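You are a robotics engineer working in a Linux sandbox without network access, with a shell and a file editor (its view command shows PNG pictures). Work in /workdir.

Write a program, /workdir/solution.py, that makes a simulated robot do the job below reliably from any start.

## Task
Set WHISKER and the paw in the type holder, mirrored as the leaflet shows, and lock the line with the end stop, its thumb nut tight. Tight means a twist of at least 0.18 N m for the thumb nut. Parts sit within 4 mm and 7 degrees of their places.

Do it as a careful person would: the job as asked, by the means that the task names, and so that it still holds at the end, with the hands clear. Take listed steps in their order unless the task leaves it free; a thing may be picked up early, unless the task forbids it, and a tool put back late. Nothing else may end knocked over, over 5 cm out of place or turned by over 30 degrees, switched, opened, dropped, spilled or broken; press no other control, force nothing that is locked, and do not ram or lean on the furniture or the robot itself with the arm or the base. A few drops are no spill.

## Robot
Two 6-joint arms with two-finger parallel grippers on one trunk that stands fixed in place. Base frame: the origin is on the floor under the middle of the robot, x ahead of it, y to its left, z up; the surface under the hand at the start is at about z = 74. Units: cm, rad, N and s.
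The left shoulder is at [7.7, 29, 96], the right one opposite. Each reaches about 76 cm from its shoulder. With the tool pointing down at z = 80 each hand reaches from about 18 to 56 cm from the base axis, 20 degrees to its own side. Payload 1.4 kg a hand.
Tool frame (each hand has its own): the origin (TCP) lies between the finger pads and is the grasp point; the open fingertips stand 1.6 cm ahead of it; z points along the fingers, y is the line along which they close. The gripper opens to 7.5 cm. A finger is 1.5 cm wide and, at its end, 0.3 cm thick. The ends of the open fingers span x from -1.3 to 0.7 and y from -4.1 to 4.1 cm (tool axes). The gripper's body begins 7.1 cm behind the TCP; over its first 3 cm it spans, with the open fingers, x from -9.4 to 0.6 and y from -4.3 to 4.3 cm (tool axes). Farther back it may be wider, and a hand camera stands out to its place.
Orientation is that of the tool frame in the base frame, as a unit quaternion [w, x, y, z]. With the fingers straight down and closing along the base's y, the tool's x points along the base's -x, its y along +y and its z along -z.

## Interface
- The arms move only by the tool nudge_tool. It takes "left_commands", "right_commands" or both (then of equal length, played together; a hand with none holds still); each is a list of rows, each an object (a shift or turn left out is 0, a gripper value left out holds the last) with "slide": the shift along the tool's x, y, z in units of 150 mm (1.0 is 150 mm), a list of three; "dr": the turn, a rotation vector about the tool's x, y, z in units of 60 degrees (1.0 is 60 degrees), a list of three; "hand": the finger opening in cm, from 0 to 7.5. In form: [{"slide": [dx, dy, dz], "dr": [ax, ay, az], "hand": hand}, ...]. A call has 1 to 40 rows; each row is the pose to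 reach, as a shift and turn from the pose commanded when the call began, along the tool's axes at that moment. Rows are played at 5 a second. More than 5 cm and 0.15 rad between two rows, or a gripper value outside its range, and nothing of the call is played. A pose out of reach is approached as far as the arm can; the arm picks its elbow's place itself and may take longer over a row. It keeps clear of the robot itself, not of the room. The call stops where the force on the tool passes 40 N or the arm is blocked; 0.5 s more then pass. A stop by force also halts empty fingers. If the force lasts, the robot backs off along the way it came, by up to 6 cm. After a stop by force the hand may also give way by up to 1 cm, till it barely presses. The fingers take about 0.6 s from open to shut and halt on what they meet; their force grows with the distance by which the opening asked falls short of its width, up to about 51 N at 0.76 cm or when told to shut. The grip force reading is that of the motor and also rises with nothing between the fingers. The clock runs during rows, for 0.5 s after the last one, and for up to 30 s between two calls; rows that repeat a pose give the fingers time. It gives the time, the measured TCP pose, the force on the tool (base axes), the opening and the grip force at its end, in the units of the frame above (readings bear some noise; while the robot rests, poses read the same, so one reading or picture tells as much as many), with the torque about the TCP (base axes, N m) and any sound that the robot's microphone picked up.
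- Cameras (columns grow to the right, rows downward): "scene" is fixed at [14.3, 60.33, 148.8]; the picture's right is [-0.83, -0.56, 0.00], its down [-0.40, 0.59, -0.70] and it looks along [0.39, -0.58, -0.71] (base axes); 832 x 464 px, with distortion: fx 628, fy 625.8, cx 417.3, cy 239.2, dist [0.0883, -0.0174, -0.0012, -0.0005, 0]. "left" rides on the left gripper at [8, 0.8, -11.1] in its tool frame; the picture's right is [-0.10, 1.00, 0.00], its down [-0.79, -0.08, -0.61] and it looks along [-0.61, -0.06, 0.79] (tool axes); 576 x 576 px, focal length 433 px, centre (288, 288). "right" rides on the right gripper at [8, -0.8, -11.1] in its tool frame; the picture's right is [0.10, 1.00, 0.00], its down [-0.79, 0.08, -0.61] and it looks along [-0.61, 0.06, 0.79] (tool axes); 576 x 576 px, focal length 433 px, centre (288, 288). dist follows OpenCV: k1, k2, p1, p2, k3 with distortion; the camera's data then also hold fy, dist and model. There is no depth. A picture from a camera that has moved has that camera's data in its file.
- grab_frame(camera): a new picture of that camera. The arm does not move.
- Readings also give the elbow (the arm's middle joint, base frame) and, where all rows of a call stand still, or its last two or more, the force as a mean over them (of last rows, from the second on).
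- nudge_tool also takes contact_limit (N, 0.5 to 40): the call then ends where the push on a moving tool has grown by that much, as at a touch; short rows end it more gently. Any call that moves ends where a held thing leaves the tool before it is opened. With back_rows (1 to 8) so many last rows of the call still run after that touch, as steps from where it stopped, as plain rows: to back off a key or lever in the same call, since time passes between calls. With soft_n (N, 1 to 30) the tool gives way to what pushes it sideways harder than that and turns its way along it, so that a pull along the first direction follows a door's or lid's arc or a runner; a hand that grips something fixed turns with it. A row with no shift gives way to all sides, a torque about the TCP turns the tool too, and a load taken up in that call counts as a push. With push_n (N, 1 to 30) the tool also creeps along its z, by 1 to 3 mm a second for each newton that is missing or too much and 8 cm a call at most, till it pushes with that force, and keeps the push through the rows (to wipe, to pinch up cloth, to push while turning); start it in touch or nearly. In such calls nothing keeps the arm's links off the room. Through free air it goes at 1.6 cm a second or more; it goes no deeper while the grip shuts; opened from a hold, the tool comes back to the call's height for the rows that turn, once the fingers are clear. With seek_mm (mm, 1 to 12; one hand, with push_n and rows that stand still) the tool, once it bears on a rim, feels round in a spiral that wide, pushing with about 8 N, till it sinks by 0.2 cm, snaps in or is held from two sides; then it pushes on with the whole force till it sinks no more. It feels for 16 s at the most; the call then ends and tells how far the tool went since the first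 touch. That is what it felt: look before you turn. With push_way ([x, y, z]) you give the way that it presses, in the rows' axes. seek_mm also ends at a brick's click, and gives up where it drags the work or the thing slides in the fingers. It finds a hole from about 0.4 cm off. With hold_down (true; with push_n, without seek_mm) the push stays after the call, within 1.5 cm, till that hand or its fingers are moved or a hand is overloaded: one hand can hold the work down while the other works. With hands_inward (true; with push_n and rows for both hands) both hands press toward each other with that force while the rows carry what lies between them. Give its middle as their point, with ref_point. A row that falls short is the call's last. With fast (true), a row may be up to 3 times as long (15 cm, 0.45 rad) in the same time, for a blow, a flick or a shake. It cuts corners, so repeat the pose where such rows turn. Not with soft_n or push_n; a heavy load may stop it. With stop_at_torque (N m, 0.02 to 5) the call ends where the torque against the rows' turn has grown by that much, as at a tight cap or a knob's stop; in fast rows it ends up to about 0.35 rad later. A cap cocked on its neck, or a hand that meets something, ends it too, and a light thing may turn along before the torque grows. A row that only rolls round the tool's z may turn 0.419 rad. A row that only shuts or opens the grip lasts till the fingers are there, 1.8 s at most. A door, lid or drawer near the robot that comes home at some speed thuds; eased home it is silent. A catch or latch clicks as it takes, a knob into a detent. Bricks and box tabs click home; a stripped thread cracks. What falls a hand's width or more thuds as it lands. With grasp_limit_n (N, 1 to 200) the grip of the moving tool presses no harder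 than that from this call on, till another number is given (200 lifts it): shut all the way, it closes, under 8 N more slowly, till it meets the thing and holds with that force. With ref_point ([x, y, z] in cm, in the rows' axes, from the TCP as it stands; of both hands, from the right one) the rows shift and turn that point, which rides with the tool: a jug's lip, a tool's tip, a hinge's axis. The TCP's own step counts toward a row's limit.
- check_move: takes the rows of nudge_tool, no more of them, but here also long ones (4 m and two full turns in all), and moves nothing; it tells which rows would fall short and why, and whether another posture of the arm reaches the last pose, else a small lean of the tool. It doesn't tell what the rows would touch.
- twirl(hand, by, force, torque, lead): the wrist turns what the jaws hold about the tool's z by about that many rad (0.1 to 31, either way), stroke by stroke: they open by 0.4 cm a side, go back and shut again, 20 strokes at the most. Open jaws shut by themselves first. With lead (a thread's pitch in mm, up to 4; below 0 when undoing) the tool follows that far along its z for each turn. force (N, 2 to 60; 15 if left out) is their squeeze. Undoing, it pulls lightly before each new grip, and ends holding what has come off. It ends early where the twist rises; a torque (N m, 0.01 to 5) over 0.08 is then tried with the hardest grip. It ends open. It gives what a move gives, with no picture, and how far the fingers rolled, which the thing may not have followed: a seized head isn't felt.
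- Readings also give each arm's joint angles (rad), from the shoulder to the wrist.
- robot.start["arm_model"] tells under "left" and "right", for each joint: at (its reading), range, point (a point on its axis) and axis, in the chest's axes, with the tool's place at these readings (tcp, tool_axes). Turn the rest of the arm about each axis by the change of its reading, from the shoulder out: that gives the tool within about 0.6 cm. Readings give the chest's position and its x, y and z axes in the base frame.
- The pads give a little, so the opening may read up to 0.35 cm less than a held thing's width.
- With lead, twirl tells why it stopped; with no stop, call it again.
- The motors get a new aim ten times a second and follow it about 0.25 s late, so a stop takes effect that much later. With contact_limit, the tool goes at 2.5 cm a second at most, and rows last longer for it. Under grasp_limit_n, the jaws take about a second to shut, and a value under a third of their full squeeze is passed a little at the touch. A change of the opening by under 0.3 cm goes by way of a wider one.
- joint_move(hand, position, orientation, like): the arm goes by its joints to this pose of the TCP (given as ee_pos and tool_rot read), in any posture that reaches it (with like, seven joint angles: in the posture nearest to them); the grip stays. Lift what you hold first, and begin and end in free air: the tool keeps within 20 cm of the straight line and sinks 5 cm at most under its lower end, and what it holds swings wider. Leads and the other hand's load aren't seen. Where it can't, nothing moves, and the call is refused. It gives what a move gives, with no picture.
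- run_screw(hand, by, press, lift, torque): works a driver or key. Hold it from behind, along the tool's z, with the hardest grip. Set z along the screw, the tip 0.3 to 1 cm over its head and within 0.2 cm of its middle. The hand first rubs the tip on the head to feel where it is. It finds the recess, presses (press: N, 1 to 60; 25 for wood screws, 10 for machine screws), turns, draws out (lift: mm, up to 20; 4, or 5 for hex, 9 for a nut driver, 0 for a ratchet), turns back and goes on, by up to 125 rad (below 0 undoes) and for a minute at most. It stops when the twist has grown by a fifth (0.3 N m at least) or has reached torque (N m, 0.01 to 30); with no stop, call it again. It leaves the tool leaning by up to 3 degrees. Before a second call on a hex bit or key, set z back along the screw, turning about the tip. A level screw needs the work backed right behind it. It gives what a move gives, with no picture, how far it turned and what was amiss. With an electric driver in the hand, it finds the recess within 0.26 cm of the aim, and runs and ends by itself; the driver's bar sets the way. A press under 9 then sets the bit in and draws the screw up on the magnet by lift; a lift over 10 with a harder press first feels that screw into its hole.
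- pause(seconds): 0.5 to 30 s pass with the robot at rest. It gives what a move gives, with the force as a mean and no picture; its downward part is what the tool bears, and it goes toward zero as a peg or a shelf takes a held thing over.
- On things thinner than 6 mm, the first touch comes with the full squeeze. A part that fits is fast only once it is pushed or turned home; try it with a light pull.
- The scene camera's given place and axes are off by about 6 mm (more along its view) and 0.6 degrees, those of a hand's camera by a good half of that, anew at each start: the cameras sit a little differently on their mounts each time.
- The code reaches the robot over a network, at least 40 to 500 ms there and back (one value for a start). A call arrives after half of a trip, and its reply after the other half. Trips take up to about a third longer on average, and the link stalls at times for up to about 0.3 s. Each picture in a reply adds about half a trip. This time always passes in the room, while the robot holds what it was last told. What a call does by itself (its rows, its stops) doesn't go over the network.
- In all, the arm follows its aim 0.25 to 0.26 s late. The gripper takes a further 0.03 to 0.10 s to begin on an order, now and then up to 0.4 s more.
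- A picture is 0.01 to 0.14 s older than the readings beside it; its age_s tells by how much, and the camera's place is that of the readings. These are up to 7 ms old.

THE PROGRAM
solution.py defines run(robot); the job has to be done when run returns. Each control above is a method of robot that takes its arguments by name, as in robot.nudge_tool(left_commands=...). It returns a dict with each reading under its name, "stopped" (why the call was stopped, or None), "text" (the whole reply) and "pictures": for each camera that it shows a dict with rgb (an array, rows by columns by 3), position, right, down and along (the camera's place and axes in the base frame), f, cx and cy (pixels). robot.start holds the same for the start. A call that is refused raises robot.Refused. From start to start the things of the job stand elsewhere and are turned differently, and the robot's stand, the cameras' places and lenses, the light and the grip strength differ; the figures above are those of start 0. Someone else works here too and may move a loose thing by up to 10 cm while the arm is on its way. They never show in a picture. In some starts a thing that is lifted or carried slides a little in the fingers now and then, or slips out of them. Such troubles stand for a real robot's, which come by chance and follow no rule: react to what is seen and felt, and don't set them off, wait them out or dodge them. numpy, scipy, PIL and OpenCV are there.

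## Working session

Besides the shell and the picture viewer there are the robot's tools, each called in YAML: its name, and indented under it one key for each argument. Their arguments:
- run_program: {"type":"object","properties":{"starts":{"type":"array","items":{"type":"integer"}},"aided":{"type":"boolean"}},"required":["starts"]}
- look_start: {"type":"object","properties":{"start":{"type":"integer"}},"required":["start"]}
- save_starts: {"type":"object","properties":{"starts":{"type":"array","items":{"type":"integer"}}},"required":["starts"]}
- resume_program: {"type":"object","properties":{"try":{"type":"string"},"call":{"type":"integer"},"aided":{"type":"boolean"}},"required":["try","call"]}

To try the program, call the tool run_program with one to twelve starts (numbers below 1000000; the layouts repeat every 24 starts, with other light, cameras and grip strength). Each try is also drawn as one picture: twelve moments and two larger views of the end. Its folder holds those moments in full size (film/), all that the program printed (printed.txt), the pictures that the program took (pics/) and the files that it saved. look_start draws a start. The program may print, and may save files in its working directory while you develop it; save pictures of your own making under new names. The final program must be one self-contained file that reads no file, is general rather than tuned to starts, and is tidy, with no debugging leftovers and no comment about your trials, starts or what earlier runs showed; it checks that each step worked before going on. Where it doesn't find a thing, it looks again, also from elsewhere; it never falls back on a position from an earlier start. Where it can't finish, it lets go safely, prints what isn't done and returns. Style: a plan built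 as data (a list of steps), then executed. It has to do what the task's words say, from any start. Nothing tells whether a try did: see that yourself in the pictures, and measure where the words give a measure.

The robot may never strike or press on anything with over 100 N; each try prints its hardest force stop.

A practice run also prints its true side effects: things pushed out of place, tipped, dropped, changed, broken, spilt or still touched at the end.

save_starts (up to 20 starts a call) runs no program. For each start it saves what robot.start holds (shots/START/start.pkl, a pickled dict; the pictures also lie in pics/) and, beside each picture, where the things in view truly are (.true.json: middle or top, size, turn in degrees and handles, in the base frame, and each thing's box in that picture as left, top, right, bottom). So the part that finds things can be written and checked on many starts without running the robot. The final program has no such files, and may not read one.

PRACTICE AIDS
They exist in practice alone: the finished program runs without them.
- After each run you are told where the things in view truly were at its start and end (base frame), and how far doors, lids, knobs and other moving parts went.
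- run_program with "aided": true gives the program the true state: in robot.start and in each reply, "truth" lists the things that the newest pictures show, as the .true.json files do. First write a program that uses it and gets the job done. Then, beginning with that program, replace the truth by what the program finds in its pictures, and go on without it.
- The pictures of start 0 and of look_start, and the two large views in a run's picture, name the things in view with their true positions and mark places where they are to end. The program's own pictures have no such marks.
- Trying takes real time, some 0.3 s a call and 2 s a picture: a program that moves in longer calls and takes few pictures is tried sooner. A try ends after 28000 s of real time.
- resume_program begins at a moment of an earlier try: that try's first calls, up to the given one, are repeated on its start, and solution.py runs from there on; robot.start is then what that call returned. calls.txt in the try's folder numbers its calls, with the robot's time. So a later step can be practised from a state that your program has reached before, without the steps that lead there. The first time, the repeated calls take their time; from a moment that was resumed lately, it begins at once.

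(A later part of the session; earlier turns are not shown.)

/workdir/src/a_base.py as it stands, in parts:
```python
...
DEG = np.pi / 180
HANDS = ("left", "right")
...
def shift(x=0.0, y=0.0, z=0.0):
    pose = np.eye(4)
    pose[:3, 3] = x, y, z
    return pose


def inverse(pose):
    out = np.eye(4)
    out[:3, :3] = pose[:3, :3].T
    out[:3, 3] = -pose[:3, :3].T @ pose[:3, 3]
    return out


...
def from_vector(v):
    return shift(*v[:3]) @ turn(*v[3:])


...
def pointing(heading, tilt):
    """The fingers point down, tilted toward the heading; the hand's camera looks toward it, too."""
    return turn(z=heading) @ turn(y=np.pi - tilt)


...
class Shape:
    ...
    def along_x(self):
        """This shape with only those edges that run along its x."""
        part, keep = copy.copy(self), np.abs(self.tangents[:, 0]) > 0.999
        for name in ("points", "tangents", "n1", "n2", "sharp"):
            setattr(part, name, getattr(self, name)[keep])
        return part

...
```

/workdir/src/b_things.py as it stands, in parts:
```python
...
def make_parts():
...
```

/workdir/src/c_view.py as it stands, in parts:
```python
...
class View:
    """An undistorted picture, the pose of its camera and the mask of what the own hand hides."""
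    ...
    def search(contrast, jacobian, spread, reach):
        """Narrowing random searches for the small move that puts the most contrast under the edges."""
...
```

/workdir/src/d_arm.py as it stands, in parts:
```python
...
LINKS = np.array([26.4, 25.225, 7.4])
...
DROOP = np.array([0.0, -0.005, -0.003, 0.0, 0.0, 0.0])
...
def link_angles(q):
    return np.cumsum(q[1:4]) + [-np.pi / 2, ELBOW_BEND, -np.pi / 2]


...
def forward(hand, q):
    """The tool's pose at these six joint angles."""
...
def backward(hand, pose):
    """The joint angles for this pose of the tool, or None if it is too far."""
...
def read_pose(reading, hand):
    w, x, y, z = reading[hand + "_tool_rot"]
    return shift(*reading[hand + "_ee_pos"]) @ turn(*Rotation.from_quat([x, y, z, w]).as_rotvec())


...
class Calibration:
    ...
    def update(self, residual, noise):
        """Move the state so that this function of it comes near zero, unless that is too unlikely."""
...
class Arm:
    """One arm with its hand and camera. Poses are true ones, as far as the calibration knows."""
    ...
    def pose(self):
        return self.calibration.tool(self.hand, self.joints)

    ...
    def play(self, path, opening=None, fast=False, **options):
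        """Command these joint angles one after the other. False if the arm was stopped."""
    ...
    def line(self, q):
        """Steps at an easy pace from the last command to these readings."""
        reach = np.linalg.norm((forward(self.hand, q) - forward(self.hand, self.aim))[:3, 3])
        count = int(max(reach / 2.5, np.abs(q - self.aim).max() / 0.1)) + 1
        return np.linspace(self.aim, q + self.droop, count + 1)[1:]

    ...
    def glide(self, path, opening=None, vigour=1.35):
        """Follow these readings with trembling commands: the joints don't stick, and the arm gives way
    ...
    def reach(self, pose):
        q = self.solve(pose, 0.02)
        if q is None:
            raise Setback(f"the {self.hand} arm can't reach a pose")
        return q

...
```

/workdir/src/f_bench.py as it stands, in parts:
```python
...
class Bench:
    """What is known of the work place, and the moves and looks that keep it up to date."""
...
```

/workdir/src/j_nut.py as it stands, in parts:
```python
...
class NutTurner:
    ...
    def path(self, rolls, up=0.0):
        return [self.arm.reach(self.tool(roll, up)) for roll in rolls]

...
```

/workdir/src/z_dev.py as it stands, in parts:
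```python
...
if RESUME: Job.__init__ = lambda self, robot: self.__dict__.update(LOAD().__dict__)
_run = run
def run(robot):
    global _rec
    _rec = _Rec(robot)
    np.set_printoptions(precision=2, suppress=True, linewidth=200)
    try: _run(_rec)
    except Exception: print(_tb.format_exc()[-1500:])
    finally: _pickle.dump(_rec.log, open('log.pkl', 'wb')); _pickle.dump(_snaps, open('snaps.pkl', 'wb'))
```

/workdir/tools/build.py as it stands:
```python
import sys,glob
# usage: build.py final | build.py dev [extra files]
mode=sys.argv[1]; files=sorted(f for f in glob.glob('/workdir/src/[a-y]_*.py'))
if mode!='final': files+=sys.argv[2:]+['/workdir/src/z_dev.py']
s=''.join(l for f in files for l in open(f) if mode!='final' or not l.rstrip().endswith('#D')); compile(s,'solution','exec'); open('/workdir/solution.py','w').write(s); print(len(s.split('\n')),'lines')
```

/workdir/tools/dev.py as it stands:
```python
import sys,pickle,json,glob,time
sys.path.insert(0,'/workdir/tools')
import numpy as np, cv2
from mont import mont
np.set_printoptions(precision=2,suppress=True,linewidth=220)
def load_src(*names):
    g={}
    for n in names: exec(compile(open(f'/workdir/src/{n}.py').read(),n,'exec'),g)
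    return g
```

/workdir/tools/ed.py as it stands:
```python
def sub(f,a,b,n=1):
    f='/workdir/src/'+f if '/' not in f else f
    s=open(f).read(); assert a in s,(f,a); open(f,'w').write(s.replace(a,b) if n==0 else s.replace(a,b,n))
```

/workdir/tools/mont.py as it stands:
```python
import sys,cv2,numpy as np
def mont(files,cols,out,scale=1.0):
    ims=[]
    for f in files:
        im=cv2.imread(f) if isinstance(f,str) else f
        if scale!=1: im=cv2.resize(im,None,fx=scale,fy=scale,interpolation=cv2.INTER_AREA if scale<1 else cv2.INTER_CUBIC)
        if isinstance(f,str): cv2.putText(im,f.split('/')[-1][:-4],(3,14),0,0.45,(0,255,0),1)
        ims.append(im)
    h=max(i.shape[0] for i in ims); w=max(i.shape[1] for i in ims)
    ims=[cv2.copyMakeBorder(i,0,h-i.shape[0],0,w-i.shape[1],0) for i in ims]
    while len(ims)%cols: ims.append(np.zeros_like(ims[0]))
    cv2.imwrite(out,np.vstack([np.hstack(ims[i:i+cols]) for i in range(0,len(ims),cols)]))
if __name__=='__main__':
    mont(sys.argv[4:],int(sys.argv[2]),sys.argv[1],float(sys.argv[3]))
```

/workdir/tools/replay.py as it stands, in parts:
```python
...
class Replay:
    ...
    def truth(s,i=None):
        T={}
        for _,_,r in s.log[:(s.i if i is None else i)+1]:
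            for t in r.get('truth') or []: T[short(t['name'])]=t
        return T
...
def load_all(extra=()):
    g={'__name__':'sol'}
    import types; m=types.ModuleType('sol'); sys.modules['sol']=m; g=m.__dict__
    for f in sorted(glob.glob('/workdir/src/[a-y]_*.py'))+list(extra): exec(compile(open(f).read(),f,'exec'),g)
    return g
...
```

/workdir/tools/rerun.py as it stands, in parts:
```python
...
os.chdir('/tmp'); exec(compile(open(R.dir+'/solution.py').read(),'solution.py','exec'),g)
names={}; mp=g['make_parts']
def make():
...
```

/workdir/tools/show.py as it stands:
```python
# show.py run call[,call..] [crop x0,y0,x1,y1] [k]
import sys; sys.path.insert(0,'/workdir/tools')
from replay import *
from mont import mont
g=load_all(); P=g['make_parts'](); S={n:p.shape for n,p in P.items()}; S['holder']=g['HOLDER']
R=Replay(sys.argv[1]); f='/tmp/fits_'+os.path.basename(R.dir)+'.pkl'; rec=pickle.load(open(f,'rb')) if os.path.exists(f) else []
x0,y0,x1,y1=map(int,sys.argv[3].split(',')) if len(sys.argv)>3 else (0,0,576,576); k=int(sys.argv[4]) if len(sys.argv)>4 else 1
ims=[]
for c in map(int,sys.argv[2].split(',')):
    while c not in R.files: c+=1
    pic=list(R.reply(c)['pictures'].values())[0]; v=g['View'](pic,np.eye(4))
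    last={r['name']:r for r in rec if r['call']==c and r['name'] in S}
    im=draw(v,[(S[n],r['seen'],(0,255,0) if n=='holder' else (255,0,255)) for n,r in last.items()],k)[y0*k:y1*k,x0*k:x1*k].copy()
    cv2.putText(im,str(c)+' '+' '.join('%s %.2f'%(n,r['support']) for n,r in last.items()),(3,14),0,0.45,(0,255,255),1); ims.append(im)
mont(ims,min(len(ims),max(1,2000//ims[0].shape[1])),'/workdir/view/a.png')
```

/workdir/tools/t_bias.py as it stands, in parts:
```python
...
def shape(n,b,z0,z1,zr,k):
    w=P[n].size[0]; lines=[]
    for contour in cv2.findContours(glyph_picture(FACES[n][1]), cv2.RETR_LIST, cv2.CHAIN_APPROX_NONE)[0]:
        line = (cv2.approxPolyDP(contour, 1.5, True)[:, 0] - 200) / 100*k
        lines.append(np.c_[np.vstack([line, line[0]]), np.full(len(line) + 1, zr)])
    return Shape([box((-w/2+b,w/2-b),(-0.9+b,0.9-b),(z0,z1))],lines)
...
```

View /workdir/view/a.png

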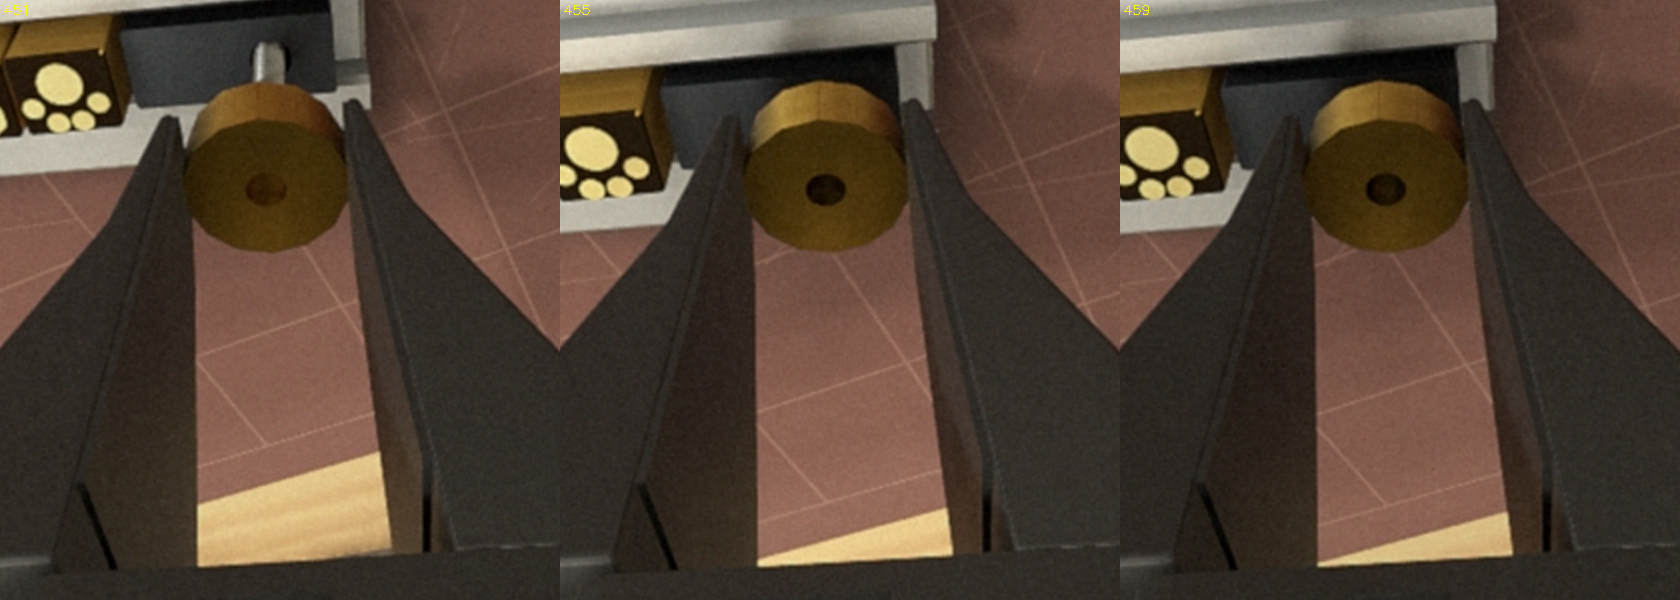

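```bash
cd /workdir; pkill -f rerun.py; python3 - <<'E'
import sys; sys.path.insert(0,'tools')
from ed import sub
sub('z_dev.py',"_run = run\n","""_fits = {}
_fit0, _look0 = View.fit, Arm.look
def _look(s):
    v = _look0(s); v.call = len(_rec.log) - 1; return v
def _fit(s, shape, pose, *a, **k):
    f = _fit0(s, shape, pose, *a, **k); C = inverse(s.pose)
    name = _names.get(len(shape.points), 'holder' if len(shape.planes) > 4 else '?')
    if hasattr(s, 'call'): _fits[s.call, name] = dict(call=s.call, name=name, cam=s.pose.copy(), guess=C @ pose, seen=C @ f.pose, support=f.support, shown=f.shown, cov=f.cov, eye=s.arm.eye, opening=s.arm.opening, hand=s.arm.hand)
    return f
_names = {len(p.shape.points): n for n, p in make_parts().items()}
View.fit, Arm.look = _fit, _look
_run = run
""")
sub('z_dev.py',"finally: _pickle","finally: _pickle.dump(list(_fits.values()), open('fits.pkl', 'wb')); _pickle")
sub('/workdir/tools/show.py',"f='/tmp/fits_'+os.path.basename(R.dir)+'.pkl'","f=R.dir+'/fits.pkl'")
from replay import *
g=load_all(); print({n:len(p.shape.points) for n,p in g['make_parts']().items()},len(g['HOLDER'].points),len(g['HOLDER'].along_x().points))
R=Replay('032_start4'); print({k:v['size'] for k,v in R.truth(460).items() if k in g['make_parts']()})
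E
cat src/e_find.py
```

```text
{'W': 281, 'H': 258, 'I': 216, 'S': 246, 'K': 251, 'E': 243, 'R': 250, 'paw': 272, 'end stop': 264, 'thumb nut': 464} 1730 1270
{'W': [2.2, 1.8, 2.3], 'H': [1.7, 1.8, 2.3], 'I': [1.1, 1.8, 2.3], 'K': [1.6, 1.8, 2.3], 'E': [1.3, 1.8, 2.3], 'R': [1.5, 1.8, 2.3], 'paw': [2.0, 1.8, 2.3], 'end stop': [4.2, 1.8, 1.4], 'thumb nut': [2.7, 2.7, 1.6], 'S': [1.4, 1.8, 2.3]}


# ---------------------------------------------------------------------------------- finding things

BENCH = (18.0, 86.0, -40.0, 60.0)


def grid(area, step):
    return np.arange(area[0], area[1], step), np.arange(area[2], area[3], step)


def around(radius):
    """Level shifts of up to this length along x and y."""
    return box(*[np.arange(-radius, radius + 0.01, 0.12)] * 2, (0,))


def find_mat(views):
    """The red mat's least and greatest x and y."""
    xs, ys = grid(BENCH, 0.25)
    votes = np.zeros((len(ys), len(xs)))
    for view in views:
        rgb, valid = view.plan(shift(z=TABLE), xs, ys)
        r, g, b = np.moveaxis(np.log(rgb + 5), 2, 0)
        red = (r - g > 0.17) & (g - b < 0.75 * (r - g) - 0.02)
        distance = np.hypot(np.hypot(xs[None] - view.pose[0, 3], ys[:, None] - view.pose[1, 3]), 20)
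        votes += np.where(red, 1, -1) * valid / distance ** 4
    labels, count = ndimage.label(ndimage.binary_opening(votes > 0, iterations=4))
    if count == 0:
        raise Setback("the mat wasn't found")
    mat = labels == np.bincount(labels[labels > 0]).argmax()
    along, across = mat.sum(0), mat.sum(1)
    return np.r_[xs[along > 0.3 * along.max()][[0, -1]], ys[across > 0.3 * across.max()][[0, -1]]]


def guess_holder(view, area):
    """The pose, up to a half turn, of the grey patch that is most like the holder."""
    step = 0.4
    xs, ys = grid(np.add(area, [-12, 12, -12, 12]), step)
    rgb, valid = view.plan(shift(z=TABLE + 1.6), xs, ys)
    r, g, b = np.moveaxis(rgb, 2, 0)
    light = r + g + b + 30
    colour = np.maximum(r - b, 1.3 * np.abs(r - g)) / light
    grey = (np.clip(np.minimum((0.1 - colour) / 0.03, (light - 200) / 50), -1, 1) * valid).astype(np.float32)
    x, y = np.meshgrid(*[np.arange(-32, 33) * step] * 2)
    best = (-1, None)
    for yaw in np.arange(0, 180, 3) * DEG:
        out = np.maximum(np.abs(x * np.cos(yaw) + y * np.sin(yaw)) - 9.7,
                         np.abs(y * np.cos(yaw) - x * np.sin(yaw)) - 3.4)
        inside, rim = out < 0, (out > 0.3) & (out < 1.8)
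        kernel = (inside / inside.sum() - rim / rim.sum()).astype(np.float32)
        _, score, _, (i, j) = cv2.minMaxLoc(cv2.filter2D(grey, -1, kernel)[30:-30, 30:-30])
        if score > best[0]:
            best = score, flat(xs[i + 30], ys[j + 30], yaw)
    return best[1]


def lengthwise(view, poses, shape, others, slides):
    """For each of these like poses, shifted along its x by each of the slides (in steps of 0.05 cm): how well
    the holder's ends and the print on its label show there."""
    xs, eye = np.arange(-260, 261) / 20, view.pose[:3, 3]
    scores = np.zeros((len(poses), len(slides)))
    for y, z in STRIPS:
        strip = box(xs, y + np.array([-0.18, -0.06, 0.06, 0.18]), (z,))
        clear = ~shape.hides(strip.clip(-7, 7), carry(inverse(poses[0]), eye))
        for other, place in others:
            clear &= ~other.hides(carry(inverse(place) @ poses[0], strip), carry(inverse(place), eye))
        pixels = np.array([view.pixels(carry(pose, strip)) for pose in poses])
        valid = (view.shows(pixels) & clear).reshape(len(poses), -1, 4).all(2)
        valid = ndimage.binary_erosion(valid, np.ones((1, 9)))
        r, g, b = np.moveaxis(view.sample(view.tone, pixels).reshape(len(poses), -1, 4, 3).mean(2), 2, 0)
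        greyer = ndimage.gaussian_filter1d(b - r, 1.2, order=1) * valid
        for side in (1, -1):
            step = np.maximum(-side * greyer[:, 260 + 193 * side + slides], 0)
            scores += step / (step + 0.04)
        if (y, z) == STRIPS[0]:
            ink = (ndimage.grey_closing(g, (1, 14)) - g) * valid * (np.abs(xs - 2.5) < 7)
            prints = np.array([np.roll(np.pad(PRINT, 80), slide) for slide in slides])
            ink, prints = (v - ndimage.gaussian_filter1d(v, 25) for v in (ink, prints))
            norms = np.outer(np.linalg.norm(ink * valid, axis=1) + 0.1, np.linalg.norm(prints, axis=1))
            scores += 5 * (ink * valid) @ prints.T / norms
    return scores


def fit_holder(view, guess, shape=HOLDER, others=(), doubt=1.0):
    """Fit the holder, or the shape that it has with the parts in it, from a guess with this much doubt (1: rough).
    others: shapes that hide it, with their poses. Its long edges tell all but where it lies along them and,
    seen from the side, how far it is; its ends and its label tell the rest."""
    spread = np.array([1e-3, 0.5, 0.6, 0.04, 0.04, 0.03]) * doubt
    fit = view.fit(shape.along_x(), guess, spread, others, reach=round(10 + 14 * doubt))
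    if fit.cov is None:
        return fit
    cov = np.linalg.inv(np.linalg.inv(fit.cov) + np.diag(spread ** -2))
    tries = np.random.default_rng(0).normal(size=(40, 6)) * np.linspace(0, 2, 40)[:, None]
    poses = [fit.pose @ shift(*shape.middle) @ from_vector(v) @ shift(*-shape.middle)
             for v in tries @ np.linalg.cholesky(cov).T]
    slides = np.arange(-round(50 * doubt), round(50 * doubt) + 1)
    scores = lengthwise(view, poses, shape, others, slides) - 0.01 * np.sum(tries ** 2, 1)[:, None]
    best, slide = np.unravel_index(scores.argmax(), scores.shape)
    fit = view.fit(shape, poses[best] @ shift(slides[slide] / 20), [0.04, 0.1, 0.1, 0.01, 0.01, 0.01], others, reach=2)
    if fit.cov is not None:
        fit.marks, fit.cov = scores.max(), np.linalg.inv(np.linalg.inv(fit.cov) + np.diag([150, 0, 0, 0, 0, 0]))
    fit.margin = scores.max() - scores[:, np.abs(slides - slides[slide]) > 4].max() #D
    fit.pick = best, slides[slide] #D
    return fit


def is_brass(rgb):
    r, g, b = np.moveaxis(np.log(rgb + 5), -1, 0)
    return (g - b > 0.52) & (r - g > -0.05) & (r - g < 0.85)


def is_black(rgb):
    r, g, b = np.moveaxis(np.log(rgb + 5), -1, 0)
    return (g - b < 0.35) & (((np.abs(r - g) < 0.15) & (np.abs(g - b) < 0.14) & (g < np.log(125))) | (g < np.log(36)))


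def patches(view, area, colour, height):
    """The middles of the patches of this colour, for things of that height."""
    xs, ys = grid(area, 0.15)
    rgb, valid = view.plan(shift(z=TABLE + height / 2), xs, ys)
    mask = ndimage.binary_closing(colour(rgb) & valid, iterations=2).astype(np.float32)
    mass = cv2.GaussianBlur(mask, (0, 0), 6)
    peaks = (mass == ndimage.maximum_filter(mass, 13)) & (mass > 0.16) & (mass < 0.97)
    spots = [(xs[i], ys[j]) for j, i in zip(*np.nonzero(peaks))]
    return [spot for spot in spots if np.linalg.norm(view.pose[:3, 3] - [*spot, TABLE]) < 48]


def glyph_template(part, yaw=0.0):
    """The relief and the extent of the face on a grid of 29 x 29 points, 0.1 cm apart."""
    x, y = np.meshgrid(*[np.arange(-14, 15, dtype=np.float32) / 10] * 2)
    u, v = np.float32([x * np.cos(yaw) + y * np.sin(yaw), y * np.cos(yaw) - x * np.sin(yaw)])
    relief = cv2.remap(part.glyph, 200 + 100 * u, 200 + 100 * v, cv2.INTER_LINEAR)
    return relief.ravel(), ((np.abs(u) < part.size[0] / 2) & (np.abs(v) < DEPTH / 2)).ravel()


def correlate(pictures, reliefs, faces):
    """The correlation of each picture with each relief within its face."""
    count = faces.sum(1)
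    reliefs = (reliefs - ((reliefs * faces).sum(1) / count)[:, None]) * faces
    spread = np.maximum(pictures ** 2 @ faces.T - (pictures @ faces.T) ** 2 / count, 0) + 15 ** 2 * count
    return pictures @ reliefs.T / np.sqrt(spread * (reliefs ** 2).sum(1))


def read_glyph(view, spot, types):
    """The three types whose faces are most like what stands near this spot, each with a rough pose."""
    steps = np.arange(-26, 27) / 10
    rgb, _ = view.plan(shift(*spot, TABLE + RELIEF), steps, steps)
    windows = np.lib.stride_tricks.sliding_window_view(rgb[..., 1], (29, 29)).reshape(-1, 29 * 29)
    yaws, found = np.arange(36) * 10 * DEG, []
    for part in types:
        scores = correlate(windows, *map(np.float32, zip(*[glyph_template(part, yaw) for yaw in yaws])))
        j, i, k = np.unravel_index(scores.argmax(), (25, 25, 36))
        found.append((scores.max(), part, flat(spot[0] + (i - 12) / 10, spot[1] + (j - 12) / 10, yaws[k])))
    return [entry[1:] for entry in sorted(found, key=lambda entry: -entry[0])[:3] if entry[0] > 0.5]


def likeness(view, part, pose):
    """How well the top of the part shows there, from 0 to 1."""
    if part.glyph is not None:
        steps = np.arange(-14, 15) / 10
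        rgb, valid = view.plan(pose @ shift(z=RELIEF), steps, steps)
        relief, face = glyph_template(part)
        face = face & valid.ravel()
        if face.sum() < 40:
            return 0.0
        return float(correlate(rgb[..., 1].reshape(1, -1), relief[None], np.float32(face[None]))[0, 0])

    def colours(*circle):
        return view.sample(view.rgb, view.pixels(carry(pose, ring(*circle))))

    if part.alike == 0:
        top, hole = colours(0.8, part.size[2]), colours(0.1, part.size[2])
        dark = np.clip((0.9 - hole[:, 1].mean() / (top[:, 1].mean() + 1)) / 0.35, 0, 1)
        return float((top[:, 1] > 1.25 * top[:, 2] + 10).mean() * dark)
    return float(is_black(colours(0.65, part.size[2], 0.8)).mean() * (1 - is_black(colours(3.0, 0.7)).mean()))


def fit_part(view, part, guess, others=(), rise=0.25, known=False):
    """Fit a part that rests on something from a rough guess. Unless it is known to be that part,
    its support includes its likeness."""
    spin = 1e-4 if part.alike == 0 else 0.06
    fit = view.fit(part.shape, guess, [0.2, 0.2, rise, 0.01, 0.01, spin], others, reach=7)
    if fit.support > 0 and not known:
        fit.support *= max(likeness(view, part, fit.pose), 0) ** 0.5
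    return fit


def find_parts(view, area, parts):
    """Every sight of an upright part in this picture, as (part, fit)."""
    stop, nut = parts["end stop"], parts["thumb nut"]
    types = [part for part in parts.values() if part.glyph is not None]
    guesses = [read_glyph(view, spot, types) + [(nut, view.scan(nut.shape, [flat(*spot, 0)], around(1.2)))]
               for spot in patches(view, area, is_brass, 2.0)]
    for spot in patches(view, area, is_black, 1.4):
        pose = view.scan(stop.shape, [flat(*spot, yaw) for yaw in np.arange(0, 360, 7.5) * DEG], around(1.3))
        guesses.append([(stop, pose), (stop, pose @ turn(z=np.pi))])
    sights = [max(((part, fit_part(view, part, pose)) for part, pose in rivals), key=lambda s: s[1].support)
              for rivals in guesses]
    return [(part, fit) for part, fit in sights if fit.support > 0.58 and fit.shown > 0.8]
```

```bash
cd /workdir; cat > tools/errs.py <<'E'
import sys,re,glob,numpy as np
np.set_printoptions(precision=2,suppress=True,linewidth=200)
A={}
for d in sorted(x for p in sys.argv[1:] for x in glob.glob('/workdir/runs/'+p+'*')):
    part=None; B={}
    for l in open(d+'/printed.txt'):
        m=re.match(r'@\d+ fetch (.*) t=',l)
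        if m: part=m[1]
        m=re.search(r'\| at \[(.*?)\].*err \[(.*?)\]',l)
        if m and float(m[1].split()[2])<2.4: B.setdefault(part,[]).append([float(x) for x in m[2].split()])
    for p,v in B.items(): A.setdefault(p,[]).append(np.median(v,0))
for p,v in A.items(): v=np.array(v); print('%-10s'%p,'z',v[:,2],'mean %.2f'%v[:,2].mean(),'| x',v[:,0],'| y',v[:,1])
E
python3 tools/errs.py 031 032; grep -h 'twist' runs/032_start22/printed.txt | head -5
```

```text
W          z [-0.07 -0.14 -0.12 -0.16] mean -0.12 | x [-0.05  0.15  0.12  0.18] | y [-0.01 -0.02 -0.06  0.08]
H          z [-0.03 -0.18 -0.24 -0.07] mean -0.13 | x [-0.09  0.14 -0.36  0.17] | y [-0.01  0.    0.04 -0.01]
I          z [-0.07 -0.11 -0.22 -0.17] mean -0.14 | x [-0.13  0.34 -0.23  0.38] | y [ 0.   -0.05  0.02  0.01]
S          z [-0.17 -0.17 -0.18 -0.2 ] mean -0.18 | x [ 0.22  0.18 -0.18  0.29] | y [-0.04 -0.02  0.01  0.02]
K          z [-0.04 -0.14 -0.17 -0.19] mean -0.13 | x [-0.03  0.28  0.03  0.24] | y [-0.01 -0.08 -0.02  0.06]
E          z [-0.14 -0.23] mean -0.18 | x [ 0.33 -0.23] | y [-0.1   0.04]
R          z [-0.13 -0.14] mean -0.14 | x [ 0.28 -0.07] | y [-0.1   0.07]
paw        z [-0.08 -0.12] mean -0.10 | x [0.22 0.17] | y [-0.04  0.04]
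end stop   z [-0.01 -0.07] mean -0.04 | x [0.14 0.06] | y [-0.09 -0.09]
thumb nut  z [0.24 0.42] mean 0.33 | x [-0.23  0.08] | y [ 0.   -0.19]
    twist 0.10 [0.07, 0.05, 0.01] [-0.5, 0.0, 9.2] 2.53
    twist 0.09 [0.13, 0.06, -0.02] [0.8, -0.5, 9.4] 2.53
    twist 0.27 [0.09, 0.33, 0.26] [-1.0, -0.8, 9.2] 2.51
    twist 0.37 [0.15, 0.37, 0.32] [0.5, -1.2, 9.9] 2.52
```

```bash
cd /workdir; sed -n '/@174 fetch I/,/@258/p' runs/032_start22/printed.txt | cut -c1-170 | head -24; sed -n '/@563 fetch/,/@629/p' runs/032_start22/printed.txt | cut -c1-170 | head -24;  python3 tools/show.py 032_start22 186,192,196,586,594,602 
```

```text
@174 fetch I t=393
route I 8.4 n 0 left tilt 30 skew 0 q 0 [ 48.7  -11.03] True
  near I 0.85 1.00 [-0.   -0.22  0.15] -0.8 z 74.15
  near I 0.88 1.00 [-0.09  0.21  0.24] 0.1 z 74.39
  down [0.38 0.19 1.09] q2 0.92
  down [ 0.16 -0.4   1.27] q2 0.89
  down [ 0.16 -0.1  -0.65] q2 0.87
  down [ 0.33 -0.24  0.95] q2 0.90
  down [ 0.32 -0.15  1.42] q2 0.91
  down [-0.46  0.4  -0.69] q2 0.96
   hold 0.71 0.54 [-0.05 -0.04  0.06] 2.7
   hold 0.80 0.54 [-0.05 -0.02 -0.03] 2.4 | holder 0.60 4.7 [0. 0. 0.] | at [-0.58 -0.58  3.53] [-0.6  3.8  1.4] | err [-0.03 -0.35 -0.22]
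   hold 0.80 0.54 [ 0.02 -0.01 -0.03] 1.4 | holder 0.64 4.1 [-0.02 -0.07 -0.06] | at [-1.34 -0.1   2.59] [-0.1  0.8  0.2] | err [ 0.32 -0.02 -0.06]
   hold 0.78 0.54 [ 0.04 -0.01 -0.03] 1.3 | holder 0.65 4.1 [ 0.08 -0.08  0.  ] | at [-1.41 -0.18  2.7 ] [-0.2  0.6  0.1] | err [ 0.28 -0.01 -0.05]
   hold 0.80 0.54 [ 0.   -0.01 -0.02] 1.1 | holder 0.60 3.8 [ 0.06 -0.03 -0.  ] | at [-1.18 -0.21  1.71] [ 0.3  0.5 -0.1] | err [ 0.29 -0.07 -0.14]
   hold 0.79 0.54 [ 0.02 -0.01 -0.02] 1.0 | holder 0.59 3.7 [-0.05  0.05  0.01] | at [-1.54 -0.32  1.47] [ 0.1  0.7 -0.2] | err [ 0.27 -0.08 -0.08]
   hold 0.80 0.54 [ 0.01 -0.   -0.01] 0.7 | holder 0.62 3.8 [ 0.06 -0.05  0.  ] | at [-1.34 -0.24  1.61] [-0.   0.2  0.2] | err [ 0.35 -0.06 -0.14]
   hold 0.83 0.54 [ 0.01 -0.01 -0.01] 0.5 | holder 0.59 3.9 [-0.08  0.08  0.02] | at [-1.23 -0.1   1.53] [-0.1  0.3 -0.1] | err [ 0.2  -0.05 -0.12]
   hold 0.81 0.54 [ 0.04 -0.   -0.02] 0.5 | holder 0.60 3.4 [ 0.07 -0.12 -0.06] | at [-1.08  0.34  0.87] [ 0.7 -0.6 -0.1] | err [ 0.33 -0.03 -0.08]
   hold 0.78 0.53 [ 0.16 -0.01 -0.05] 0.1 | holder 0.61 3.3 [-0.04  0.03 -0.  ] | at [-0.94  0.33  0.86] [ 1.2 -1.2 -0.1] | err [ 0.34 -0.1  -0.09]
   hold 0.76 0.54 [ 0.01 -0.   -0.01] 0.3 | holder 0.58 3.2 [ 0.01 -0.06 -0.05] | at [-1.18 -0.11  0.89] [ 1.2 -1.4 -0.2] | err [ 0.35 -0.1  -0.06]
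   hold 0.75 0.54 [ 0.01 -0.   -0.01] 0.3 | holder 0.59 3.3 [ 0.02  0.03 -0.01] | at [-1.18 -0.03  0.91] [ 0.8 -1.  -0.3] | err [ 0.32 -0.11 -0.04]
   hold 0.85 0.54 [ 0.01 -0.01 -0.01] 0.4 | holder 0.58 3.9 [ 0.   -0.01  0.02] | at [-1.19 -0.04  1.74] [ 0.   0.1 -0.3] | err [ 0.31 -0.12 -0.01]
   hold 0.77 0.54 [-0.11 -0.    0.02] 0.6 | holder 0.60 3.3 [0.03 0.01 0.02] | at [-1.11  0.19  0.91] [ 0.4 -1.2 -0.4] | err [ 0.33 -0.09 -0.04]
@563 fetch end stop t=1227
route end stop 24.3 n 225 left tilt 50 skew 15 q -15 [68.95  5.88] [49.82 17.11]
  near end stop 0.84 1.00 [0.08 0.29 0.39] 0.2 z 74.39
  near end stop 0.95 1.00 [ 0.14 -0.33  0.1 ] -0.4 z 74.49
  down [0.39 0.35 0.3 ] q2 0.77
  down [ 0.52  0.08 -0.36] q2 0.72
  down [0.64 0.1  0.38] q2 0.74
  down [-0.08  0.17 -0.15] q2 0.80
  skew 1.76 [0.69, 0.97, 0.98, 0.95]
   hold 1.00 0.59 [ 0.02 -0.03 -0.02] 0.2
  put 0.6 [ 0.42 -0.09  0.31]
  near end stop 0.61 1.00 [-0.26  0.08 -0.09] -172.5 z 74.28
set the end stop over the stud: the end stop faces another way
SETBACK
@587 set the end stop over the stud t=1280
@593 fetch end stop t=1289
route end stop 6.4 n 39 left tilt 15 skew 0 q 90 [50.37 17.32] [45.31 -0.04]
  near end stop 0.94 1.00 [ 0.05 -0.48 -0.36] -179.2 z 73.92
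set the end stop over the stud: the end stop faces another way
SETBACK
@595 set the end stop over the stud t=1292
@601 fetch end stop t=1300
route end stop 0.5 n 0 left tilt 0 skew 0 q 0 [50.79 17.57] True
  near end stop 0.93 1.00 [-0.01 -0.14  0.12] -0.3 z 74.04
```

View /workdir/view/a.png

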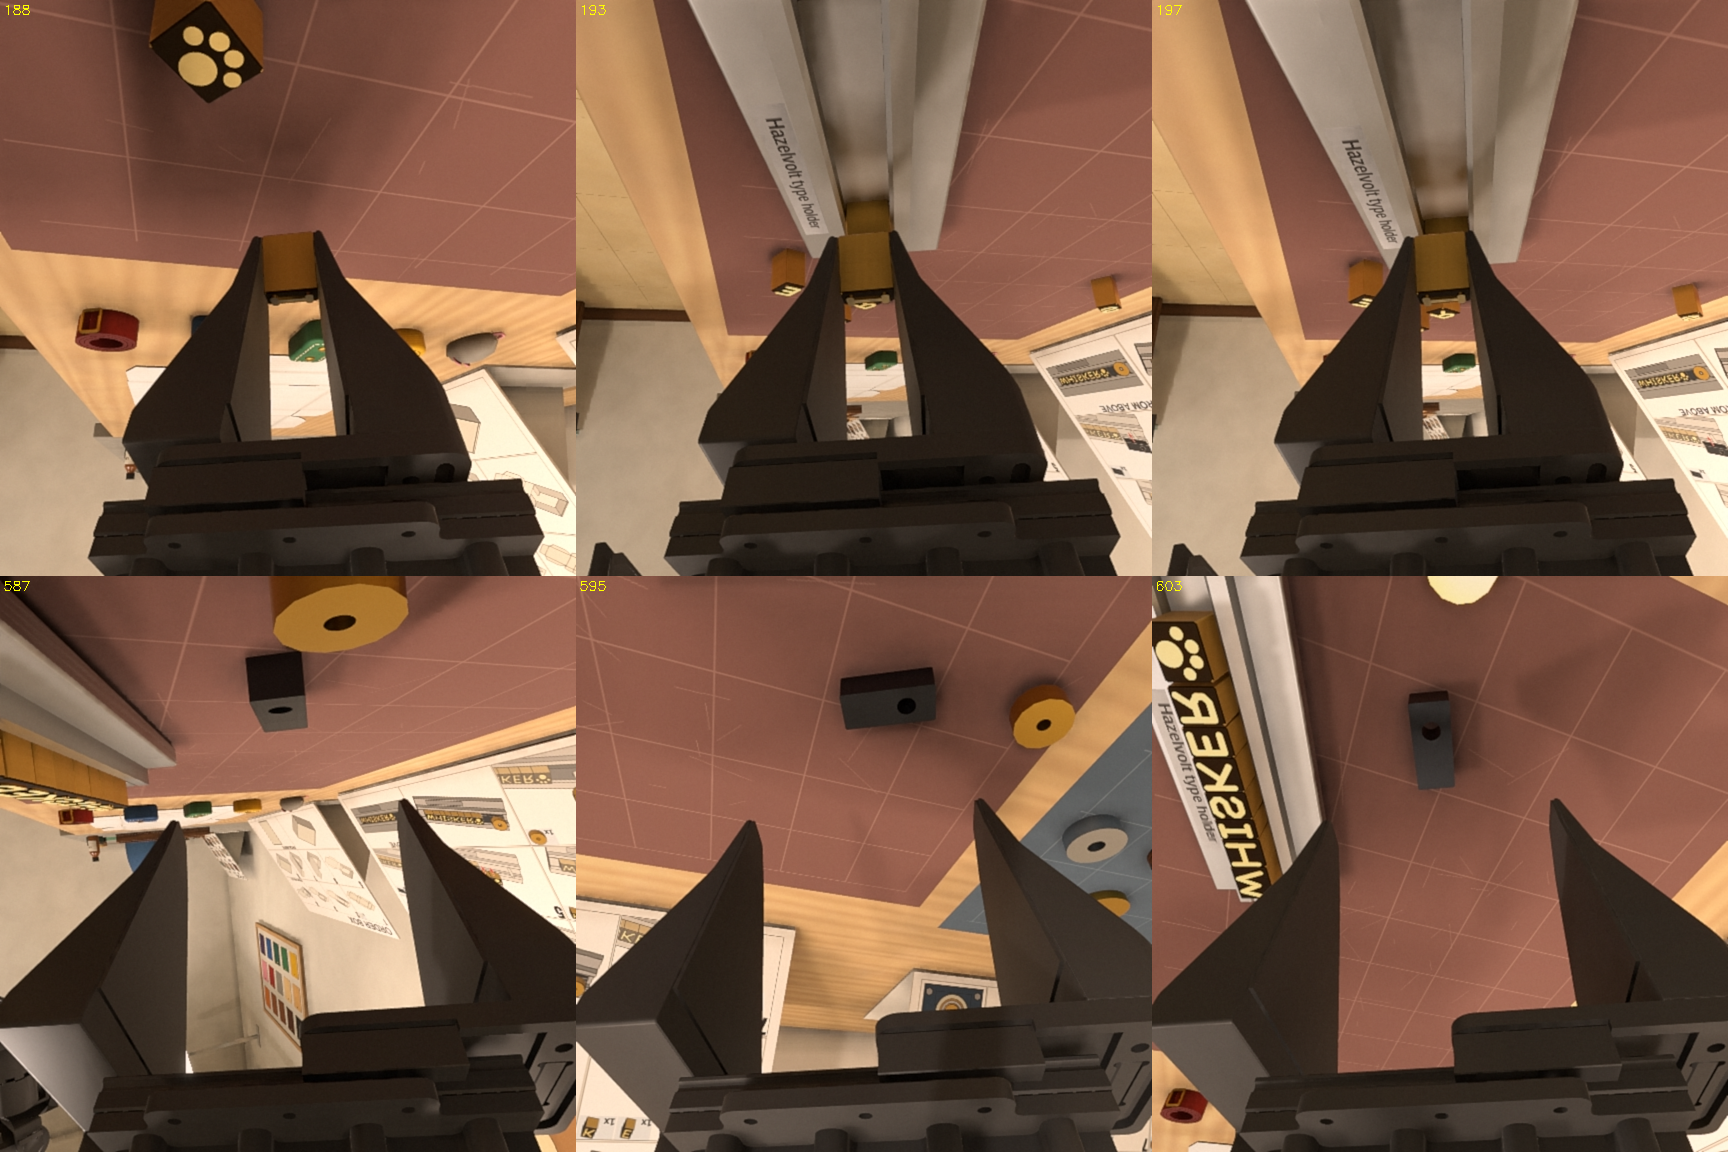

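```bash
cd /workdir; cat > tools/t_res.py <<'E'
# residual (aim - joints) after trembling calls, by posture
import sys; sys.path.insert(0,'/workdir/tools')
from replay import *
np.set_printoptions(precision=3,suppress=True,linewidth=220)
g=load_all(); globals().update({k:v for k,v in g.items() if not k.startswith('__')})
def walk(run):
    R=Replay(run); cmd={h:read_pose(R.log[0][2],h) for h in HANDS}; prev={h:backward(h,cmd[h]) for h in HANDS}
    for i,(n,kw,r) in enumerate(R.log):
        if n!='nudge_tool' or 'refused' in r: continue
        h='left' if 'left_commands' in kw else 'right'; rows=kw[h+'_commands']
        P=[cmd[h]@from_vector(np.r_[np.array(x['slide'])*15,np.array(x['dr'])*60*DEG]) for x in rows]
        cmd[h]=P[-1]; q=backward(h,read_pose(r,h))
        if r['stopped']: cmd[h]=read_pose(r,h)
        Q=[backward(h,p) for p in P]
        yield i,h,kw,r,Q,q,prev[h]; prev[h]=q
if __name__=='__main__':
    for i,h,kw,r,Q,q,p in walk(sys.argv[1]):
        if int(sys.argv[2])<=i<=int(sys.argv[3]): print(i,len(Q),kw['fast'],'aim',Q[-1],'err',q-Q[-1],'dt',r['t'], 'amp',(Q[-4]-Q[-5])/2 if len(Q)>5 else '')
E
python3 tools/t_res.py 032_start22 176 188; cat tools/t_ease.py | head -40
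```

```text
177 14 True aim [ 0.72   1.141  0.875  0.599  1.305 -0.45 ] err [-0.002  0.018 -0.009 -0.001 -0.001 -0.003] dt 401.2 amp [-0.027 -0.098  0.045 -0.04  -0.045 -0.043]
179 12 True aim [ 0.716  1.164  0.896  0.556  1.304 -0.452] err [-0.006 -0.022  0.022 -0.005  0.    -0.005] dt 405.2 amp [-0.027 -0.098  0.045 -0.04  -0.045 -0.043]
180 11 True aim [ 0.717  1.169  0.893  0.557  1.303 -0.451] err [ 0.003 -0.017 -0.004  0.011  0.004  0.005] dt 408.3 amp [-0.027 -0.098  0.045 -0.04  -0.045 -0.043]
181 12 True aim [ 0.717  1.172  0.896  0.554  1.302 -0.452] err [-0.001  0.024 -0.024  0.008  0.002  0.004] dt 411.7 amp [-0.027 -0.098  0.045 -0.04  -0.045 -0.043]
182 10 True aim [ 0.717  1.167  0.902  0.552  1.302 -0.453] err [-0.001 -0.012 -0.004  0.001  0.002  0.003] dt 414.6 amp [-0.027 -0.098  0.045 -0.04  -0.045 -0.043]
183 11 True aim [ 0.717  1.169  0.903  0.552  1.301 -0.454] err [-0.002 -0.031  0.009 -0.001  0.002  0.001] dt 417.7 amp [-0.027 -0.098  0.045 -0.04  -0.045 -0.043]
184 12 True aim [ 0.717  1.173  0.902  0.552  1.301 -0.454] err [-0.001 -0.018  0.054 -0.029  0.001 -0.002] dt 421.0 amp [-0.027 -0.098  0.045 -0.04  -0.045 -0.043]
185 1 False aim [ 0.717  1.173  0.902  0.552  1.301 -0.454] err [-0.001 -0.017  0.051 -0.027  0.001 -0.003] dt 422.9 amp 
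186 11 True aim [ 0.717  1.137  0.927  0.568  1.301 -0.457] err [-0.002  0.027 -0.044  0.03   0.006  0.002] dt 426.1 amp [-0.027 -0.097  0.045 -0.04  -0.045 -0.043]
187 2 False aim [ 0.717  1.11   0.803  0.727  1.305 -0.455] err [-0.003  0.035  0.024 -0.027 -0.001  0.001] dt 427.6 amp 
import sys; sys.path.insert(0,'/workdir/tools')
from replay import *
g=load_all(); globals().update({k:v for k,v in g.items() if not k.startswith('__')})
np.set_printoptions(precision=1,suppress=True,linewidth=220)
R=Replay(sys.argv[1]); aim={h:read_pose(R.start,h) for h in HANDS}; last={h:backward(h,aim[h]) for h in HANDS}
for i,(n,kw,r) in enumerate(R.log):
    if n!='nudge_tool': continue
    for h in HANDS:
        c=kw.get(h+'_commands')
        if not c: continue
        qa0=backward(h,aim[h])
        row=c[-1]; aim[h]=aim[h]@from_vector(np.r_[np.array(row['slide'])*15,np.array(row['dr'])*60*DEG])
        q=backward(h,read_pose(r,h)); qa=backward(h,aim[h])
        print(i,h[0],len(c),'cmd step',(qa-qa0)*1e3,'aim-read',(qa-q)*1e3,'dxyz',(aim[h]-read_pose(r,h))[:3,3]*10,'F',np.array(r[h+'_wrist_force']))
        last[h]=q
```

```bash
cd /workdir; cat > /tmp/t1.py <<'E'
import sys; sys.path.insert(0,'/workdir/tools')
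from t_res import *
for run in ['031_start10','031_start18','031_start22','031_start3','032_start18','032_start22','032_start4','032_start7']:
    D=[]
    for i,h,kw,r,Q,q,p in walk(run):
        if kw['fast'] and len(Q)>5 and abs(abs(Q[-4][0]-Q[-5][0])/2-0.017*1.6)<0.002 and not r['stopped']:
            e=(forward(h,q)-forward(h,Q[-1]-DROOP))[:3,3]
            D.append(np.r_[h=='left',LINKS@np.cos(link_angles(q)),q[2],q-Q[-1]+DROOP,e])
    D=np.array(D)
    for hand in (1,0):
      for lo,hi in ((0,35),(35,42),(42,47),(47,52),(52,70)):
        d=D[(D[:,0]==hand)&(D[:,1]>lo)&(D[:,1]<=hi)]
        if len(d)>7: print(run,'LR'[1-hand],lo,len(d),'q2 %.2f'%d[:,2].mean(),'mean',(d[:,3:9].mean(0)*1e3).round(),'sd',(d[:,3:9].std(0)*1e3).round(),'xyz sd',d[:,9:].std(0).round(2))
E
python3 /tmp/t1.py; cat exp/decay.py
```

```text
032_start18 L 35 18 q2 1.72 mean [-1. -4.  5. -4. -2. -0.] sd [ 2.  7.  4.  8. 11.  2.] xyz sd [0.34 0.35 0.35]
032_start18 L 42 22 q2 1.25 mean [-2. -2.  6. -2. -1. -0.] sd [1. 6. 6. 5. 2. 2.] xyz sd [0.13 0.06 0.24]
032_start18 L 47 39 q2 0.81 mean [-2. -3.  6. -2. -2.  0.] sd [ 1.  6. 11.  6.  2.  2.] xyz sd [0.14 0.1  0.25]
032_start22 L 0 49 q2 2.00 mean [ 2. -3.  4. -2.  2.  0.] sd [2. 4. 6. 4. 3. 4.] xyz sd [0.14 0.11 0.16]
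032_start22 L 35 57 q2 1.79 mean [ 0. -0.  1. -0.  1.  0.] sd [2. 4. 8. 7. 3. 3.] xyz sd [0.15 0.1  0.18]
032_start22 L 42 51 q2 1.28 mean [-0. -4.  4. -2. -2. -1.] sd [ 3.  8. 13.  8.  2.  4.] xyz sd [0.2  0.17 0.31]
032_start22 L 47 35 q2 0.97 mean [-0. -8. 11. -6. -1. -0.] sd [ 3. 11. 19. 11.  2.  4.] xyz sd [0.25 0.22 0.39]
032_start22 L 52 14 q2 0.84 mean [-2. -3. -7.  2.  1. -0.] sd [ 3. 25. 36. 20.  4.  3.] xyz sd [0.38 0.25 0.94]
032_start4 L 0 17 q2 2.19 mean [ 2. -3.  4. -4. -1. -1.] sd [2. 3. 3. 3. 2. 1.] xyz sd [0.07 0.06 0.1 ]
032_start4 L 35 65 q2 1.75 mean [ 1. -1.  5. -4. -0. -1.] sd [2. 4. 3. 3. 2. 2.] xyz sd [0.08 0.07 0.15]
032_start4 L 42 23 q2 1.25 mean [-0. -3.  8. -6.  1. -2.] sd [1. 6. 7. 4. 2. 3.] xyz sd [0.15 0.07 0.25]
032_start7 L 0 14 q2 2.06 mean [-0. -1.  3.  2.  0. -2.] sd [2. 4. 4. 5. 3. 2.] xyz sd [0.15 0.1  0.17]
032_start7 L 35 29 q2 1.72 mean [ -1.   7. -14.  19.   4.  -2.] sd [ 3. 20. 33. 35.  3.  3.] xyz sd [0.12 0.1  0.11]
032_start7 L 42 10 q2 1.26 mean [ -0.   9. -10.  13.   1.  -2.] sd [ 1. 27. 45. 38.  2.  3.] xyz sd [0.19 0.08 0.14]
032_start7 L 47 22 q2 1.16 mean [-0. -3.  7. -1.  2. -2.] sd [ 2.  8. 15.  8.  3.  3.] xyz sd [0.18 0.16 0.23]

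PROFILES = {
 'A': lambda n: 1.6 * np.r_[np.ones(n + 5), 0.8, 0.55, 0],
 'B': lambda n: np.r_[np.full(n + 2, 1.6), np.linspace(1.6, 0.5, 12)[1:], 0],
 'C': lambda n: np.r_[np.full(n + 2, 1.3), np.linspace(1.3, 0.5, 12)[1:], 0],
 'D': lambda n: np.r_[np.full(n + 2, 1.9), np.linspace(1.9, 0.5, 18)[1:], 0],
}
def run(robot):
    bench = Bench(robot); arm = bench.arms[0]; rng = np.random.default_rng(0); out = []
    for x, tilt in ((42, 0), (50, 0), (54, 0)):
        base = shift(x, 22, 80) @ pointing(0, tilt * DEG); arm.play(arm.line(arm.reach(base)))
        for k in range(7):
            for name, prof in PROFILES.items():
                pose = shift(*rng.normal(0, 0.5, 3)) @ base; q = arm.reach(pose)
                path = np.linspace(arm.aim - DROOP, q, 4)[1:]; s = prof(3)
                path = np.vstack([path, np.tile(q, (len(s) - 3, 1))]); s = s * (-1) ** np.arange(len(s))[::-1]
                q0 = arm.joints; t0 = arm.reading['t']
                arm.play([p + DROOP + a * tremble(p) for p, a in zip(path, s)], fast=True)
                out.append((x, name, np.r_[(arm.joints - q) * 1000, (arm.pose - pose)[:3, 3] * 10, q[2], arm.reading['t'] - t0]))
    np.set_printoptions(precision=1)
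    for x in (42, 50, 54):
        for name in PROFILES:
            A = np.array([o[2] for o in out if o[:2] == (x, name)])
            print(x, name, 'q2 %.2f t %.1f' % tuple(A[:, 9:].mean(0)), 'mean', A[:, 6:9].mean(0), 'sd', A[:, 6:9].std(0), 'joints', A[:, 1:4].mean(0), A[:, :6].std(0))
```

```bash
cd /workdir; cat > /tmp/t1.py <<'E'
import sys; sys.path.insert(0,'/workdir/tools')
from t_res import *
import matplotlib
E
cat > /tmp/t1.py <<'E'
import sys; sys.path.insert(0,'/workdir/tools')
from t_res import *
for run in ['031_start10','031_start3','032_start18','032_start22','032_start4']:
    D=[]
    for i,h,kw,r,Q,q,p in walk(run):
        if not kw['fast'] and len(Q)>1 and not r['stopped']:
            D.append(np.r_[LINKS@np.cos(link_angles(q)),Q[-1]-q,q-p,Q[-1]-Q[-2]])
    D=np.array(D)
    for lo,hi in ((0,38),(38,46),(46,70)):
        d=D[(D[:,0]>lo)&(D[:,0]<=hi)]; s=''
        for j in range(6):
            for sg in (1,-1):
                v=d[(sg*d[:,7+j]>0.02)&(sg*d[:,13+j]>0.004),1+j]*1e3
                s+=' %4.0f±%-2.0f'%(np.median(v),v.std()) if len(v)>1 else '    -   '
            s+=' |'
        print(run[4:],lo,s)
E
python3 /tmp/t1.py
```

```text
start10 0     -       -    |    -       -    |    -       -    |    -       -    |    -       -    |    -       -    |
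start10 38     -       -    |    -       -    |    -       -    |    -       -    |    -       -    |    -       -    |
start10 46     -       -    |    -       -    |    -       -    |    -       -    |    -       -    |    -       -    |
start3 0     -       -    |    -       -    |    -       -    |    -       -    |    -       -    |    -       -    |
start3 38     -       -    |    -       -    |    -       -    |    -       -    |    -       -    |    -       -    |
start3 46     -       -    |    -       -    |    -       -    |    -       -    |    -       -    |    -       -    |
start18 0     0±4    -5±3  |   17±3   -23±14 |   15±9   -18±4  |   17±15  -31±3  |    9±1   -21±3  |   29±11  -19±7  |
start18 38     4±3    -3±4  |   21±10  -30±6  |   16±7   -19±9  |   20±11  -22±8  |   24±6   -33±9  |   31±7   -25±6  |
start18 46     4±3     0±2  |   27±6   -36±3  |   14±5   -21±14 |   24±11  -26±8  |   15±9   -15±7  |   29±11  -25±9  |
start22 0     7±4    -8±4  |   18±5   -24±10 |   11±5   -15±7  |   22±12  -24±12 |   17±1   -27±6  |   22±8   -27±11 |
start22 38     6±4    -6±4  |   20±6   -31±7  |   17±8   -17±9  |   23±10  -24±9  |   22±6   -13±2  |   29±7   -29±9  |
start22 46     6±2    -5±3  |   26±10  -37±9  |    -     -24±18 |   27±12  -20±8  |   24±7   -22±6  |   23±7   -33±9  |
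start4 0     7±4    -9±3  |   14±7   -22±7  |   11±6   -18±4  |   22±10  -14±15 |   15±4   -17±4  |   30±10  -30±7  |
start4 38     5±4    -4±3  |   20±7   -32±6  |   11±7   -20±9  |   36±9   -17±9  |   18±6   -17±5  |   22±5   -16±9  |
start4 46     5±4    -6±1  |   25±9     -    |    -     -21±12 |   31±8   -16±13 |   26±6   -20±6  |   22±7   -30±5  |
```

```bash
cd /workdir; cat > exp/creep.py <<'E'

def band(q):
    return np.array([0.0055, 0.00058 * LINKS @ np.cos(link_angles(q)), 0.015, 0.02, 0.019, 0.025])
def creep(arm, q, first, rounds=5):
    lead = np.zeros(6); out = []
    for _ in range(rounds):
        miss = q - arm.joints
        lead = np.where(np.abs(miss) < 0.0015, lead, np.where(lead * miss > 0, lead + miss, first * band(q) * np.sign(miss)))
        arm.play([q + DROOP + lead] * 2)
        out.append(np.r_[(arm.joints - q) * 1000, (forward(arm.hand, arm.joints) - forward(arm.hand, q))[:3, 3] * 10])
    return out
def run(robot):
    bench = Bench(robot); arm = bench.arms[0]; rng = np.random.default_rng(0)
    np.set_printoptions(precision=1)
    for x, y, tilt, head in ((42, 22, 0, 0), (52, 22, 0, 0), (48.7, -11, 30, -20), (69, 6, 50, -20)):
        base = shift(x, y, 82) @ pointing(head * DEG, tilt * DEG); arm.play(arm.line(arm.reach(base))); out = {}
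        for k in range(7):
            for vig, first in ((1.6, 0.8), (1.2, 1.0), (0.9, 0.6)):
                pose = shift(*rng.normal(0, 0.4, 3)) @ base; q = arm.reach(pose)
                arm.glide(np.linspace(arm.aim - DROOP, q, 4)[1:], vigour=vig)
                e = [np.r_[(arm.joints - q) * 1000, (forward(arm.hand, arm.joints) - forward(arm.hand, q))[:3, 3] * 10]]
                out.setdefault((vig, first), []).append(e + creep(arm, q, first, 4))
        for key, A in out.items():
            A = np.array(A); rms = np.sqrt((A ** 2).mean(0))
            print(x, 'q2 %.2f' % q[2], key, 'ease joints', rms[0, :6], 'xyz', *rms[:, 6:], 'end joints', rms[-1, :6])
    r = arm.reading
    print(robot.joint_move(hand='left', position=list(np.add(r['left_ee_pos'], [0, 0, 0])), orientation=r['left_tool_rot'], like=r['left_joint angles'])['text'])
    print(r['text'])
    print(robot.nudge_tool(left_commands=[{}])['text'])
E
python3 tools/build.py dev exp/creep.py
```

```text
1940 lines
```

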